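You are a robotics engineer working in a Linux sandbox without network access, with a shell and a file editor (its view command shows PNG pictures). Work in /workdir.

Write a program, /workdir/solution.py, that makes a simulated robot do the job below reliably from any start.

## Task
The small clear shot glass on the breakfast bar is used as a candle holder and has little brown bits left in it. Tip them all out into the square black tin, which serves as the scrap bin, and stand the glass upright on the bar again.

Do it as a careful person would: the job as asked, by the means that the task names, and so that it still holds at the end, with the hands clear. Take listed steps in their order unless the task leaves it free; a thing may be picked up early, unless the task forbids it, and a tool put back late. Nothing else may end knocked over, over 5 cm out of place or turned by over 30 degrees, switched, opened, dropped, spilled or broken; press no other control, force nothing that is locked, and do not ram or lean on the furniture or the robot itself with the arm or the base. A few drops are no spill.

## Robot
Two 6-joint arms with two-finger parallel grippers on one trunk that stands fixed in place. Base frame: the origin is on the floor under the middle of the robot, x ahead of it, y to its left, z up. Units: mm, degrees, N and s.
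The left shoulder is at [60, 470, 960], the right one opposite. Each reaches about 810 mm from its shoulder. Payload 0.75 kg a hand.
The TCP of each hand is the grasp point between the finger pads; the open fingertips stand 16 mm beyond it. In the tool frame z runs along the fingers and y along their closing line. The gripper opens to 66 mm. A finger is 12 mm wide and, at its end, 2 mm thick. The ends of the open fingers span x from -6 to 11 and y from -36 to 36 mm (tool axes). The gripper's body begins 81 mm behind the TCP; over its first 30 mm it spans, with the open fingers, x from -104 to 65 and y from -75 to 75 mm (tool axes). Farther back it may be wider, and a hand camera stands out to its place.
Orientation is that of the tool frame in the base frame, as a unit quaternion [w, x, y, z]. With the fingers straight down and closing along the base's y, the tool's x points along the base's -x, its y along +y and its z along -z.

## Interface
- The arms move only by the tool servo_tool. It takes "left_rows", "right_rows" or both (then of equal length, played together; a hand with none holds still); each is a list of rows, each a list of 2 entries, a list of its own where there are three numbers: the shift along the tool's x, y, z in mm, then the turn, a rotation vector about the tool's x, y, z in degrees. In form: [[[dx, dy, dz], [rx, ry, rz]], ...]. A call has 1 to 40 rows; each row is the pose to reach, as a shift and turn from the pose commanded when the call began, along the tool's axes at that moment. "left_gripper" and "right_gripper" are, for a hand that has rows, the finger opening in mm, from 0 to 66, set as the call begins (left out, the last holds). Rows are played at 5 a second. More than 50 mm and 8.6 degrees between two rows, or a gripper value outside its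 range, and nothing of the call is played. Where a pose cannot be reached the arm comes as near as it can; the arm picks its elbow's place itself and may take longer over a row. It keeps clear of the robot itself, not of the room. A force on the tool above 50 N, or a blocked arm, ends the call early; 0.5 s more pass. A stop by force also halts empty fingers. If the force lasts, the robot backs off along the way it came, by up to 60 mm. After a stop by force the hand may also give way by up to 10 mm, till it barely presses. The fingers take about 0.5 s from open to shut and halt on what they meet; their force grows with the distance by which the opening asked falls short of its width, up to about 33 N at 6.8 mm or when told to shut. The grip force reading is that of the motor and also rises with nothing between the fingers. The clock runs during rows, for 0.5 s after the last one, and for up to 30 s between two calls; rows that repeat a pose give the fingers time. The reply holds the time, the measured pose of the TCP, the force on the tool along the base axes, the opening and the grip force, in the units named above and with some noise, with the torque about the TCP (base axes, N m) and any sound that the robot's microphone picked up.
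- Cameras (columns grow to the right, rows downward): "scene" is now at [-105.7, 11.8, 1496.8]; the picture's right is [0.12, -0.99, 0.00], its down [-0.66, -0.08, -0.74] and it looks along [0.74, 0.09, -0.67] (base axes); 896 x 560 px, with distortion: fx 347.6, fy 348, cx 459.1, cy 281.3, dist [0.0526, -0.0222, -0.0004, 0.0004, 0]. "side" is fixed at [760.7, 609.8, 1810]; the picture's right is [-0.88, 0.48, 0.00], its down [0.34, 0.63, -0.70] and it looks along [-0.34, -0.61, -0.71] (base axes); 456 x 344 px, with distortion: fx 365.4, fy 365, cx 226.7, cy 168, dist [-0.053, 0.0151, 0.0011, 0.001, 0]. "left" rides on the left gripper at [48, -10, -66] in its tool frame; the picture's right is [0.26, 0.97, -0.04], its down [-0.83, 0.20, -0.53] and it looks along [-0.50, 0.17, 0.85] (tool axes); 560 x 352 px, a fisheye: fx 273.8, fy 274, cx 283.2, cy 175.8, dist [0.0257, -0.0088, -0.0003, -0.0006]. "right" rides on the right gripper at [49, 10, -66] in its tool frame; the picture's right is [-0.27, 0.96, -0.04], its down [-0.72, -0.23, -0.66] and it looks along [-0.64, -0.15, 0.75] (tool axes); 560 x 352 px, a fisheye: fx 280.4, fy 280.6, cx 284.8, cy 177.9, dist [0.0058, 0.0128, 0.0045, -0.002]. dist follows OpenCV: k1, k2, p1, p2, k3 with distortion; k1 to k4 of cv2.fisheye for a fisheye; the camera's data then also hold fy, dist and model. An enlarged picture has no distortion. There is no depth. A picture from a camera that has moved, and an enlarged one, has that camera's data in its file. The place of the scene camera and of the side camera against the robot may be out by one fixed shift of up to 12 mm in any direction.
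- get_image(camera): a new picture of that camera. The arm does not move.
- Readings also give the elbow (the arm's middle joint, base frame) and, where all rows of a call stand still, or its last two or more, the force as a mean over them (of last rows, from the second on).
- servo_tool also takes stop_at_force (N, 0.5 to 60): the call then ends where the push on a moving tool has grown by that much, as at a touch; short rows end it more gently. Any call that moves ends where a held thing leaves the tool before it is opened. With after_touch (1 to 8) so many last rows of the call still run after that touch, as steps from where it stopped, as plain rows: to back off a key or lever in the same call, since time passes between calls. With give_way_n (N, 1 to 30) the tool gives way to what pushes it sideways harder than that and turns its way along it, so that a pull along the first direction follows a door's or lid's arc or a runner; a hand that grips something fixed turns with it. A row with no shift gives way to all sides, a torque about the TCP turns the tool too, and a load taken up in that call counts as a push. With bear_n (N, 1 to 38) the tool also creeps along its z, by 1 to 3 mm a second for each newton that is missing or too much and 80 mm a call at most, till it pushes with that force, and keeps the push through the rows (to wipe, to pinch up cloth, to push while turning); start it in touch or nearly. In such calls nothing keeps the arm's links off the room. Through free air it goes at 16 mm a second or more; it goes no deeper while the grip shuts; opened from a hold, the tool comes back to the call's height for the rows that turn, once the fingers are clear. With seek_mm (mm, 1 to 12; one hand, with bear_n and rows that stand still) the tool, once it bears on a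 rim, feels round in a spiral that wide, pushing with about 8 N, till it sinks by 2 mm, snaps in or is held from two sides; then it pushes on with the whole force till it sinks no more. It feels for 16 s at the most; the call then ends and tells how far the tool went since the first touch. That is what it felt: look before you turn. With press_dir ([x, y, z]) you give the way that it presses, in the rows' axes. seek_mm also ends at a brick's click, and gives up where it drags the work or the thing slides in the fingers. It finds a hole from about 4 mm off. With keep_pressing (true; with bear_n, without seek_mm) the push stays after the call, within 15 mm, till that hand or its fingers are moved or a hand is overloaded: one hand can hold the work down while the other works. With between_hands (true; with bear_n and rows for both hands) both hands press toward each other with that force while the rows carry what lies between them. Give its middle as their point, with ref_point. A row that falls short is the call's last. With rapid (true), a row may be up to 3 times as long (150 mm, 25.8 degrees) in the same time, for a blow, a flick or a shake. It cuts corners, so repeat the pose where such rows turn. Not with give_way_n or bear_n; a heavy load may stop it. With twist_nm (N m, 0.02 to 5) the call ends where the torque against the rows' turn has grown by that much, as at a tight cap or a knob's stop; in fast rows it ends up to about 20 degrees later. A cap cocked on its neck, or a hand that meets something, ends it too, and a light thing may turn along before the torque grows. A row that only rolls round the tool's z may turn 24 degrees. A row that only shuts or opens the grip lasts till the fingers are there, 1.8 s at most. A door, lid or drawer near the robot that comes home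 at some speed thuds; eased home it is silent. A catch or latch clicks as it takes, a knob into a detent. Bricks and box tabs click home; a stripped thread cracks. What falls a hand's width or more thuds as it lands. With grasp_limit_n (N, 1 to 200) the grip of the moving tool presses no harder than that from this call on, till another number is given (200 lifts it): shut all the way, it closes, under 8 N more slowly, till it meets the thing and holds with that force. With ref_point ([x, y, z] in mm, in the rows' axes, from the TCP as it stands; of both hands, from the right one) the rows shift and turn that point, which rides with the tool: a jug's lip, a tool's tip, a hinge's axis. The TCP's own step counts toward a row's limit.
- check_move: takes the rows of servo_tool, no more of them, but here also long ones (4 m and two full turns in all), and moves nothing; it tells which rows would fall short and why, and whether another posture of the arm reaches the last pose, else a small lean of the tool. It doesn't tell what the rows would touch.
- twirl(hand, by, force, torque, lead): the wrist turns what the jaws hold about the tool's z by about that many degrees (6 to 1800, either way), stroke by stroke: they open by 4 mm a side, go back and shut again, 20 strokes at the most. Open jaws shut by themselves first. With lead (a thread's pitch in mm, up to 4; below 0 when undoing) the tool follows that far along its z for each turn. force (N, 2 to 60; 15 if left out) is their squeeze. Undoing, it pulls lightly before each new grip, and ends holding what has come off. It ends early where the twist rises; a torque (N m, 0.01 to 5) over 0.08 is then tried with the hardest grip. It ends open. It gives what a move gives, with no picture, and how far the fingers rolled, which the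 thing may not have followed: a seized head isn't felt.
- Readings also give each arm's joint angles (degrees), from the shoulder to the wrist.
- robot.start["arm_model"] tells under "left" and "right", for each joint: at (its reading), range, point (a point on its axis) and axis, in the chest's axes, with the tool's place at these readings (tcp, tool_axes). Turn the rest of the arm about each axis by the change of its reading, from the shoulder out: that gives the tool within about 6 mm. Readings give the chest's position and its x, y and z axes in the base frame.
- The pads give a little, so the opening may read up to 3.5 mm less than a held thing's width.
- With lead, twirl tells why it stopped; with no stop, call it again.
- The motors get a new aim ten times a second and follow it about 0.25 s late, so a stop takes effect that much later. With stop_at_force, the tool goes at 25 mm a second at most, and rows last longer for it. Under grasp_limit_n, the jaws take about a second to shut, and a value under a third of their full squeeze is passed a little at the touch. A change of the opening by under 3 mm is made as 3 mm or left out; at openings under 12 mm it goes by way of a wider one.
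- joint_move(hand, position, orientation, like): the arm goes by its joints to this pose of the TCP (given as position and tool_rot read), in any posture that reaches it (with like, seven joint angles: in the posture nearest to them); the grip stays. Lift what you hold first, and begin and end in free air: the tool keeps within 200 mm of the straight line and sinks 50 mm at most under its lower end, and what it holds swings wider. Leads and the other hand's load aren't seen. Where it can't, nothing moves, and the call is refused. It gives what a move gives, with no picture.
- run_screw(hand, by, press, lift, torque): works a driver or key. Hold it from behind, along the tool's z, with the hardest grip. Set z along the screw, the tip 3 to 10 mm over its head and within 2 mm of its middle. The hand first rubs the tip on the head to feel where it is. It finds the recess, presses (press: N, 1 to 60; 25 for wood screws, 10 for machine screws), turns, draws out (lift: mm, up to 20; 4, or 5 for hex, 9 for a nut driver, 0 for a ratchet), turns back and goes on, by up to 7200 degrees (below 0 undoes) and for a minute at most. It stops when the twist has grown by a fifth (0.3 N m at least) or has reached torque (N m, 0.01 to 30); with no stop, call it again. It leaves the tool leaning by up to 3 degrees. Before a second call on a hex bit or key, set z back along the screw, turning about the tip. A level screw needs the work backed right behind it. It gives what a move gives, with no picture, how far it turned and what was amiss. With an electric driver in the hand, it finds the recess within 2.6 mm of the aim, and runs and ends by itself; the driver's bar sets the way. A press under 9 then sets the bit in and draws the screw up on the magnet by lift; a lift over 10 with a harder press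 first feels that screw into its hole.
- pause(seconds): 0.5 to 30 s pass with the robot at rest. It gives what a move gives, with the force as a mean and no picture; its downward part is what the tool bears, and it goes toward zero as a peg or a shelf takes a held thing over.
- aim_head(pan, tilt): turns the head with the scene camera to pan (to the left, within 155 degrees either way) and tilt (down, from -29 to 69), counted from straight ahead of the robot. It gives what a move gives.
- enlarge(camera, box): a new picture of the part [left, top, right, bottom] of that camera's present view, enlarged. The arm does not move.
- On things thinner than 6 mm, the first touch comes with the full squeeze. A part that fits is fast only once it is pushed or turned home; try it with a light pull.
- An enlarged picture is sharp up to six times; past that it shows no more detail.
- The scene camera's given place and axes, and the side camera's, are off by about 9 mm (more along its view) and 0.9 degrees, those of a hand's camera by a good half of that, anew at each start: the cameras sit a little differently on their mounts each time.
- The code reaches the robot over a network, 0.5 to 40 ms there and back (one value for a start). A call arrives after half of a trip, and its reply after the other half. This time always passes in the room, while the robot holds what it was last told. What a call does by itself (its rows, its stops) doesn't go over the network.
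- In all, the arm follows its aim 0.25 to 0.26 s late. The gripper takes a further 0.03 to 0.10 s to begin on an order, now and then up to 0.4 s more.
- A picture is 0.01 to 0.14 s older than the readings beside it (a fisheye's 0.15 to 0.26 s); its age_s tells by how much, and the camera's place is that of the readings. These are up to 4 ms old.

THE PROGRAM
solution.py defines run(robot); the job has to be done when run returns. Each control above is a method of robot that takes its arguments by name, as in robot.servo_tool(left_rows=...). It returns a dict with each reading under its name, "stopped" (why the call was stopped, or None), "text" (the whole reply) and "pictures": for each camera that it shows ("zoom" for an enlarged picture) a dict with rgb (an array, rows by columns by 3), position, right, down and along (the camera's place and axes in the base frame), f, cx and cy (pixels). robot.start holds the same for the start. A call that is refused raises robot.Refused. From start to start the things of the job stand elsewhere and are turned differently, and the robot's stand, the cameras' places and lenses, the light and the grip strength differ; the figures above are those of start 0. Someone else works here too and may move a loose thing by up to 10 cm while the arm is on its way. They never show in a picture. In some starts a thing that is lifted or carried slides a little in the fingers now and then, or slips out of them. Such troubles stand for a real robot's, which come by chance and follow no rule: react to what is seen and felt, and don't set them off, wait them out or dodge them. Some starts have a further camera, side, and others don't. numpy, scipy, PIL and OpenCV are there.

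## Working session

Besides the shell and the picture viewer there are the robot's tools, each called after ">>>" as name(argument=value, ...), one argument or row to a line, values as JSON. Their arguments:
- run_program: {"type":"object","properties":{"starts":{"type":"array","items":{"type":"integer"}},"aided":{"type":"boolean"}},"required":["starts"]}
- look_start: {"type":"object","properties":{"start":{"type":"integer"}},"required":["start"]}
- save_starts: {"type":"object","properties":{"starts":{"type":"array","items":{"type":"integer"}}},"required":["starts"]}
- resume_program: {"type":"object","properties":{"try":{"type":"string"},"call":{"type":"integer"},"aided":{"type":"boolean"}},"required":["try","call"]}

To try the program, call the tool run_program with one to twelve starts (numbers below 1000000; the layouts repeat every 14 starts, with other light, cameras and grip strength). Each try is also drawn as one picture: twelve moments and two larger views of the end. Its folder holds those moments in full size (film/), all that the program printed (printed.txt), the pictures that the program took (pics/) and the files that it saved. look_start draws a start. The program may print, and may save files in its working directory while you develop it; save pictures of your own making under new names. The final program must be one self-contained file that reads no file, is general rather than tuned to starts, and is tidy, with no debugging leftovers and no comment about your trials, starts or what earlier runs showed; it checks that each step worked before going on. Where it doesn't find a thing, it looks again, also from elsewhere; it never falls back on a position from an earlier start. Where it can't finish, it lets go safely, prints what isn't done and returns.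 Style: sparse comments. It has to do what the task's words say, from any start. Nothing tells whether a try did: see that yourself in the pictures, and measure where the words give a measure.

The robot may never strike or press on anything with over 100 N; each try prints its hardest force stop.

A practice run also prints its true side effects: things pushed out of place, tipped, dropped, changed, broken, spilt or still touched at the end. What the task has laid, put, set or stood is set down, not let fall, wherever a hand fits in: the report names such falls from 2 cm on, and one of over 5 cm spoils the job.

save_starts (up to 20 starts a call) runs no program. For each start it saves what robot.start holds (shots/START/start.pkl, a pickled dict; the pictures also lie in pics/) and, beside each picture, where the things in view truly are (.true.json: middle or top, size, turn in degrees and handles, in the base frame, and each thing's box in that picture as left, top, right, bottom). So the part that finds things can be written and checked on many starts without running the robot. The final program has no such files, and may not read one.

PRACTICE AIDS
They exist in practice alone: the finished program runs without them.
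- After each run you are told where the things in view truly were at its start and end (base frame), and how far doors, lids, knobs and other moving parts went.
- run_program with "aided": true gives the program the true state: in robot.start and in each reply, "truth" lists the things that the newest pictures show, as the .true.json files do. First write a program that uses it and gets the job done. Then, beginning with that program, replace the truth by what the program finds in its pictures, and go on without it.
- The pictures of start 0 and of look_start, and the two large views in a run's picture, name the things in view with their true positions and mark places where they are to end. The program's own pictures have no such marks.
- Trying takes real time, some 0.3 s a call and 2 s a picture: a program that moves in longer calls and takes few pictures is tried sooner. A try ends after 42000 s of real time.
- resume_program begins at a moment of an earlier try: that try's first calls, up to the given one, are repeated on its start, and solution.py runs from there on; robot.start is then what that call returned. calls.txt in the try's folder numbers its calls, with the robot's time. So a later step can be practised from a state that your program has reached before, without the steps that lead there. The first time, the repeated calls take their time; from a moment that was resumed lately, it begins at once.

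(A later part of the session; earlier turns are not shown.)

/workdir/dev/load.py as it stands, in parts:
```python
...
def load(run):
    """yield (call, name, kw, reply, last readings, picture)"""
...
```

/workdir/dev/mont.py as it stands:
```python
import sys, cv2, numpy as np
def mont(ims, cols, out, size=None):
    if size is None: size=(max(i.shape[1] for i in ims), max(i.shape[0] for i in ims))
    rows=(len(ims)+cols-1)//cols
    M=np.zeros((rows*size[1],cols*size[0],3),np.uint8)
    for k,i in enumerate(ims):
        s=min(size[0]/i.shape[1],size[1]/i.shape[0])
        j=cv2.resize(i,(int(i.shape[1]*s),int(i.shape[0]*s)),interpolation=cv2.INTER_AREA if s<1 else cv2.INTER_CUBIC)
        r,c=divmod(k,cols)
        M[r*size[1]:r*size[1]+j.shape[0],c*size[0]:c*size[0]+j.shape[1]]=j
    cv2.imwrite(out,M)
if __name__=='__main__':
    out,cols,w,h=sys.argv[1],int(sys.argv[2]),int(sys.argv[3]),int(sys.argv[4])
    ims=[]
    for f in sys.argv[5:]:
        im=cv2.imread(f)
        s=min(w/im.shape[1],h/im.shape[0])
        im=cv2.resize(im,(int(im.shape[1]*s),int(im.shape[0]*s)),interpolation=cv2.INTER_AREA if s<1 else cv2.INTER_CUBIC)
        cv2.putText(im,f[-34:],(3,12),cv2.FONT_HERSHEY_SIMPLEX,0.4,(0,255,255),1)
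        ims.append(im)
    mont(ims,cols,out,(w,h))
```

View /tmp/m.png

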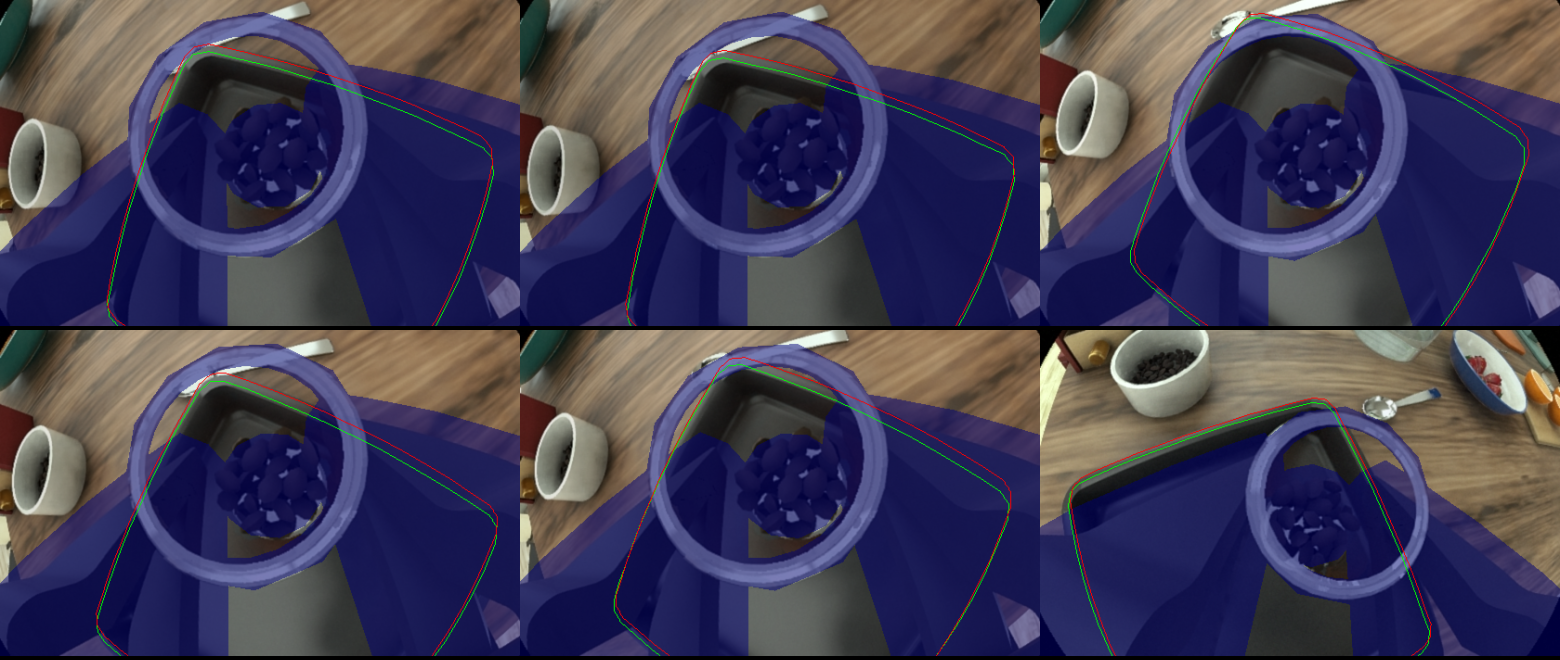

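```bash
cd /workdir && grep -v "sight\|pick [1-9]" runs/006_start1/dbg.txt | awk '!(/true/ && $0~prev) {print} /true/{prev=substr($0,12,16); gsub(/[\[\]]/,".",prev)}' | cut -c1-130 | head -70; python3 dev/mont.py /tmp/m.png 2 780 490 runs/006_start1/pics/205_scene.png $(ls runs/006_start1/pics/*scene.png | sed -n 4p)
```

```text
  4 spot [ 704. -196.  932.] 0.93 0.93 0.945
  4 map tin [682. 193. 879.] 21 0.965 glass [ 703. -196.  932.]
  4 plan 6.4 right 45 -14 [612.48633328 -21.43178487 878.56720153]
 12 spot [ 706. -195.  932.] 1.0 0.95 0.946
 12 map tin [708. 158. 861.] 21 0.965 glass [ 729. -230.  914.]
 12 plan 10.0 right 45 14 [628.65152314 -26.10105765 860.72135423]
 19 plan 11.2 right 42 22 [628.65152314 -26.10105765 860.72135423]
 43 pick 0 glass [ 727.2 -214.6  905.7] 0.94 miss [0.2 4.  2.9] lag [ 0.2 -0.5 -2.5]
 46 pick 0 glass [ 727.2 -215.   905.9] 0.939 miss [ 0.8 -0.7  1. ] lag [-0.7  0.3 -0.8]
 49    true [728.0, -226.0] [863.0, 915.0] 0
 49 hold [ 13.4   0.1 -15.3] 1.0 35.0 lag [0.7 1.3 3. ]
 53    true [627.0, -33.0] [892.0, 946.0] 1
 53 hold [ 13.6   0.  -15.3] 1.0 35.0 lag [-3.3  0.9  0.3]
 55 down -6 -0.9
 56 down -3 -1.2
 57 down 0 -0.8
 58 down 3 1.9
 59 down 6 5.2
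 60 down 9 8.1
 64    true [634.0, -33.0] [863.0, 915.0] 0
 69 spot [638. -45. 914.] 0.99 0.98 0.943
 69 map tin [708. 158. 861.] 21 0.965 glass [637. -45. 914.]
 69 plan 9.9 right 45 14 [622.50178498 -23.55048703 860.72135423]
 74 plan 12.0 right 42 14 [622.50178498 -23.55048703 860.72135423]
103 pick 0 glass [630.9 -24.8 904.6] 0.939 miss [0.  2.9 1.4] lag [-0.5  0.4 -1.2]
106    true [635.0, -35.0] [863.0, 915.0] 0
106 hold [ 18.6  -0.2 -15.2] 1.0 35.3 lag [-0.2  0.5 -1.3]
110    true [624.0, -32.0] [890.0, 942.0] 0
110 hold [ 18.8  -0.5 -15.7] 0.98 35.3 lag [-1.3 -0.4 -3.6]
115 down -6 3.4
116 down -3 5.8
117 down 0 8.0
118 down 3 4.2
119 down 6 6.7
123    true [628.0, -31.0] [863.0, 915.0] 0
128 spot [634. -42. 914.] 1.0 0.98 0.947
128 map tin [707. 158. 861.] 21 0.961 glass [632. -42. 914.]
128 plan 9.9 right 42 14 [629.58761391 -22.33251546 860.72135423]
133 plan 7.6 left 36 9 None
140 plan 6.7 left 36 9 None
164 pick 0 glass [634.2 -26.9 908.9] 0.946 miss [ 1.2  0.2 -3.8] lag [ 0.  -0.7  3.9]
167 pick 0 glass [634.2 -26.6 909.1] 0.945 miss [ 1.3 -0.  -1.2] lag [-1.3  0.4  1.4]
170 hold [ 19.   -0.2 -13.5] 1.0 35.3 lag [-1.2  0.8 -2.8]
175    true [724.0, 148.0] [937.0, 990.0] 1
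175 hold [ 18.7   0.  -13.8] 1.0 35.3 lag [-0.3 -1.6 -6.9]
175 tin below [699. 175. 861.] 21 0.0 was [707. 158. 861.] 21
```

View /tmp/m.png

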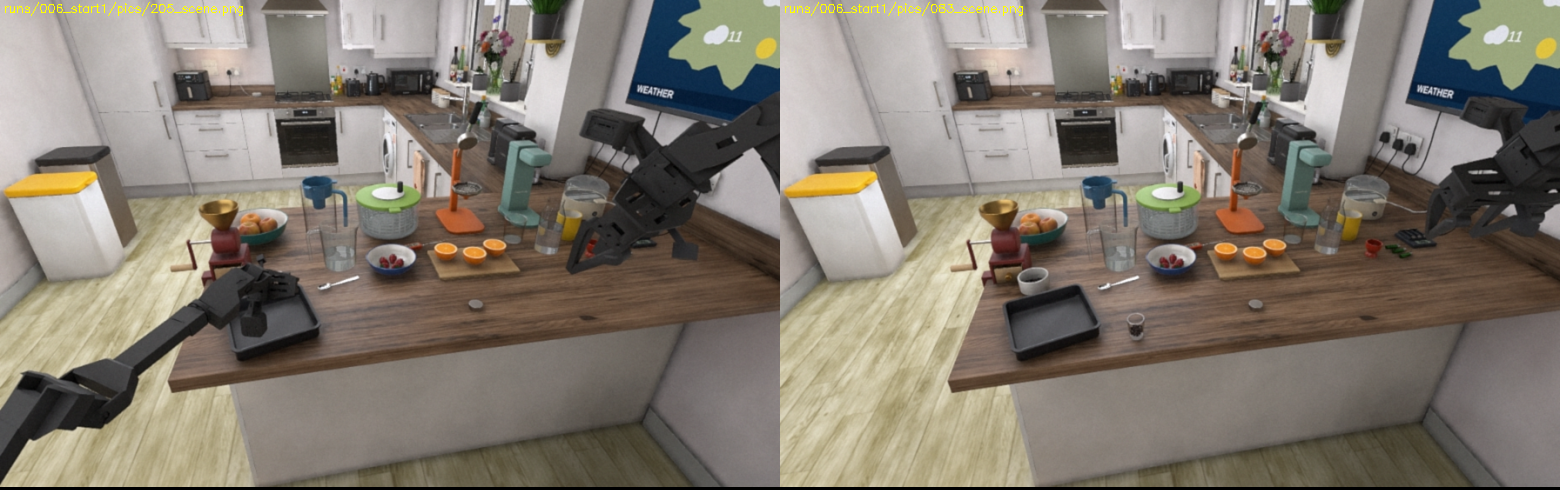

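>>> save_starts(
  starts=[43,57,71,85,99,113,127,141,53,67,81,95,42,56,70,50,64,78,46,60],
)

```text
shots/43: start.pkl, pics/000_scene.true.json, pics/000_right.true.json, pics/000_left.true.json, pics/000_side.true.json
shots/57: start.pkl, pics/000_scene.true.json, pics/000_right.true.json, pics/000_left.true.json, pics/000_side.true.json
shots/71: start.pkl, pics/000_scene.true.json, pics/000_right.true.json, pics/000_left.true.json, pics/000_side.true.json
shots/85: start.pkl, pics/000_scene.true.json, pics/000_right.true.json, pics/000_left.true.json, pics/000_side.true.json
shots/99: start.pkl, pics/000_scene.true.json, pics/000_right.true.json, pics/000_left.true.json, pics/000_side.true.json
shots/113: start.pkl, pics/000_scene.true.json, pics/000_right.true.json, pics/000_left.true.json, pics/000_side.true.json
shots/127: start.pkl, pics/000_scene.true.json, pics/000_right.true.json, pics/000_left.true.json, pics/000_side.true.json
shots/141: start.pkl, pics/000_scene.true.json, pics/000_right.true.json, pics/000_left.true.json, pics/000_side.true.json
shots/53: start.pkl, pics/000_scene.true.json, pics/000_right.true.json, pics/000_left.true.json, pics/000_side.true.json
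shots/67: start.pkl, pics/000_scene.true.json, pics/000_right.true.json, pics/000_left.true.json, pics/000_side.true.json
shots/81: start.pkl, pics/000_scene.true.json, pics/000_right.true.json, pics/000_left.true.json, pics/000_side.true.json
shots/95: start.pkl, pics/000_scene.true.json, pics/000_right.true.json, pics/000_left.true.json, pics/000_side.true.json
shots/42: start.pkl, pics/000_scene.true.json, pics/000_right.true.json, pics/000_left.true.json, pics/000_side.true.json
shots/56: start.pkl, pics/000_scene.true.json, pics/000_right.true.json, pics/000_left.true.json, pics/000_side.true.json
shots/70: start.pkl, pics/000_scene.true.json, pics/000_right.true.json, pics/000_left.true.json, pics/000_side.true.json
shots/50: start.pkl, pics/000_scene.true.json, pics/000_right.true.json, pics/000_left.true.json, pics/000_side.true.json
shots/64: start.pkl, pics/000_scene.true.json, pics/000_right.true.json, pics/000_left.true.json, pics/000_side.true.json
shots/78: start.pkl, pics/000_scene.true.json, pics/000_right.true.json, pics/000_left.true.json, pics/000_side.true.json
shots/46: start.pkl, pics/000_scene.true.json, pics/000_right.true.json, pics/000_left.true.json, pics/000_side.true.json
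shots/60: start.pkl, pics/000_scene.true.json, pics/000_right.true.json, pics/000_left.true.json, pics/000_side.true.json
```

```bash
cd /workdir && cat dev/t7.py; python3 - <<'E'
import json,glob,os,numpy as np
for i in sorted((int(d) for d in os.listdir('shots') if d.isdigit()), key=lambda i:(i%14,i)):
    if i%14 not in (0,1,4,8,11): continue
    T={o['name']:o for o in json.load(open(f'shots/{i}/pics/000_scene.true.json'))['things']}
    g,t=T.get('shot glass'),T.get('brownie tin')
    if not g or not t: print(i,'missing'); continue
    d=lambda o:[round(np.hypot(o['centre'][0]-60,o['centre'][1]-s)) for s in(470,-470)]
    print(i%14,i,g['centre'][:2],g['foot_top_z'][0],d(g),t['centre'][:2],d(t))
E
```

```text
import pickle,sys,json,time
sys.path.insert(0,'dev')
from mont import mont
from sol import *
import sol
sol.print=lambda *a:None
ims=[]
for i in range(40):
    s=pickle.load(open(f'shots/{i}/start.pkl','rb')); T={o['name']:o for o in json.load(open(f'shots/{i}/pics/000_scene.true.json'))['things']}
    class Rb:
        start=s
        def get_image(self,camera): return s
    J=Job(Rb()); V=J.scene()
    t=T['brownie tin']; c=at_height(t['centre'],t['foot_top_z'][0])
    J.tin=tin=find_tin(V) or Tin(c,t['yaw'],t['size'][0]/200)
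    g=T['shot glass']; gr=at_height(g['centre'],g['foot_top_z'][1])
    z,sc=(tin.foot[2],tin.scale)
    C=glass_candidates(V,at_height(c,z+55*sc),650,1.5,[sc*.96,sc*1.04])
    G=C[0][1]; sh=gr-G.rim
    if np.linalg.norm(sh)>80: print(i,'hidden'); continue
    V.p+=sh; tin.foot=tin.foot+sh; J.glass=Glass(gr,sc,UP); t0=time.time(); J.map_bar(V); t1=time.time()
    if i<14:
        try: P=J.plan(J.arms)
        except Unfinished as e: print(i,e); continue
        p,R=J.grip_pose(P.arm,J.glass,P.pitch,P.slant)
        print(i,'%.1f %.1f'%(t1-t0,time.time()-t1),round(P.cost,1),P.arm.hand,P.pitch,P.slant,P.spot,P.arm.posture(p,R).round(),np.round(J.best_pour(P.arm,J.glass.carried(-p@R,R.T),np.sign(P.slant)),1) if P.spot is None else '')
    B=J.bar; im=V.look_up(V.rgb,B.grid)[...,::-1].copy()
    im[...,2]=np.where(B.heights>0,np.clip(100+B.heights*1.3,0,255),im[...,2]); im[np.abs(B.inset(B.grid))<3]=(0,255,0)
    if i<14:
        for q in p+J.hand_points(P.arm,R,66):
            a=((q-B.grid[0,0])/5).round().astype(int); im[a[0],a[1]]=(255,255,0)
    ims.append(np.ascontiguousarray(im[::-1,::-1][20:-20,20:-20]))
mont(ims[:35],7,'dev/m1.png',(240,240))
0 0 [755.0, -309.0] 968.0 [1044, 713] [442.0, -69.0] [661, 554]
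0 14 [755.0, -309.0] 968.0 [1044, 713] [442.0, -69.0] [661, 554]
0 28 [755.0, -309.0] 968.0 [1044, 713] [442.0, -69.0] [661, 554]
0 42 [755.0, -309.0] 968.0 [1044, 713] [442.0, -69.0] [661, 554]
0 56 [755.0, -309.0] 968.0 [1044, 713] [442.0, -69.0] [661, 554]
0 70 [755.0, -309.0] 968.0 [1044, 713] [442.0, -69.0] [661, 554]
1 1 [729.0, -227.0] 863.0 [966, 712] [695.0, 172.0] [701, 903]
1 15 [729.0, -227.0] 863.0 [966, 712] [695.0, 172.0] [701, 903]
1 29 [729.0, -227.0] 863.0 [966, 712] [695.0, 172.0] [701, 903]
1 43 [729.0, -227.0] 863.0 [966, 712] [695.0, 172.0] [701, 903]
1 57 [729.0, -227.0] 863.0 [966, 712] [695.0, 172.0] [701, 903]
1 71 [729.0, -227.0] 863.0 [966, 712] [695.0, 172.0] [701, 903]
1 85 [729.0, -227.0] 863.0 [966, 712] [695.0, 172.0] [701, 903]
1 99 [729.0, -227.0] 863.0 [966, 712] [695.0, 172.0] [701, 903]
1 113 [729.0, -227.0] 863.0 [966, 712] [695.0, 172.0] [701, 903]
1 127 [729.0, -227.0] 863.0 [966, 712] [695.0, 172.0] [701, 903]
1 141 [729.0, -227.0] 863.0 [966, 712] [695.0, 172.0] [701, 903]
4 4 [529.0, 454.0] 873.0 [469, 1036] [367.0, 641.0] [351, 1153]
4 18 [529.0, 454.0] 873.0 [469, 1036] [367.0, 641.0] [351, 1153]
4 32 [529.0, 454.0] 873.0 [469, 1036] [367.0, 641.0] [351, 1153]
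4 46 [529.0, 454.0] 873.0 [469, 1036] [367.0, 641.0] [351, 1153]
4 60 [529.0, 454.0] 873.0 [469, 1036] [367.0, 641.0] [351, 1153]
8 8 [727.0, -199.0] 878.0 [945, 720] [524.0, -22.0] [676, 645]
8 22 [727.0, -199.0] 878.0 [945, 720] [524.0, -22.0] [676, 645]
8 36 [727.0, -199.0] 878.0 [945, 720] [524.0, -22.0] [676, 645]
8 50 [727.0, -199.0] 878.0 [945, 720] [524.0, -22.0] [676, 645]
8 64 [727.0, -199.0] 878.0 [945, 720] [524.0, -22.0] [676, 645]
8 78 [727.0, -199.0] 878.0 [945, 720] [524.0, -22.0] [676, 645]
11 11 [770.0, -250.0] 868.0 [1011, 743] [465.0, 15.0] [609, 632]
11 25 [770.0, -250.0] 868.0 [1011, 743] [465.0, 15.0] [609, 632]
11 39 [770.0, -250.0] 868.0 [1011, 743] [465.0, 15.0] [609, 632]
11 53 [770.0, -250.0] 868.0 [1011, 743] [465.0, 15.0] [609, 632]
11 67 [770.0, -250.0] 868.0 [1011, 743] [465.0, 15.0] [609, 632]
11 81 [770.0, -250.0] 868.0 [1011, 743] [465.0, 15.0] [609, 632]
11 95 [770.0, -250.0] 868.0 [1011, 743] [465.0, 15.0] [609, 632]
```

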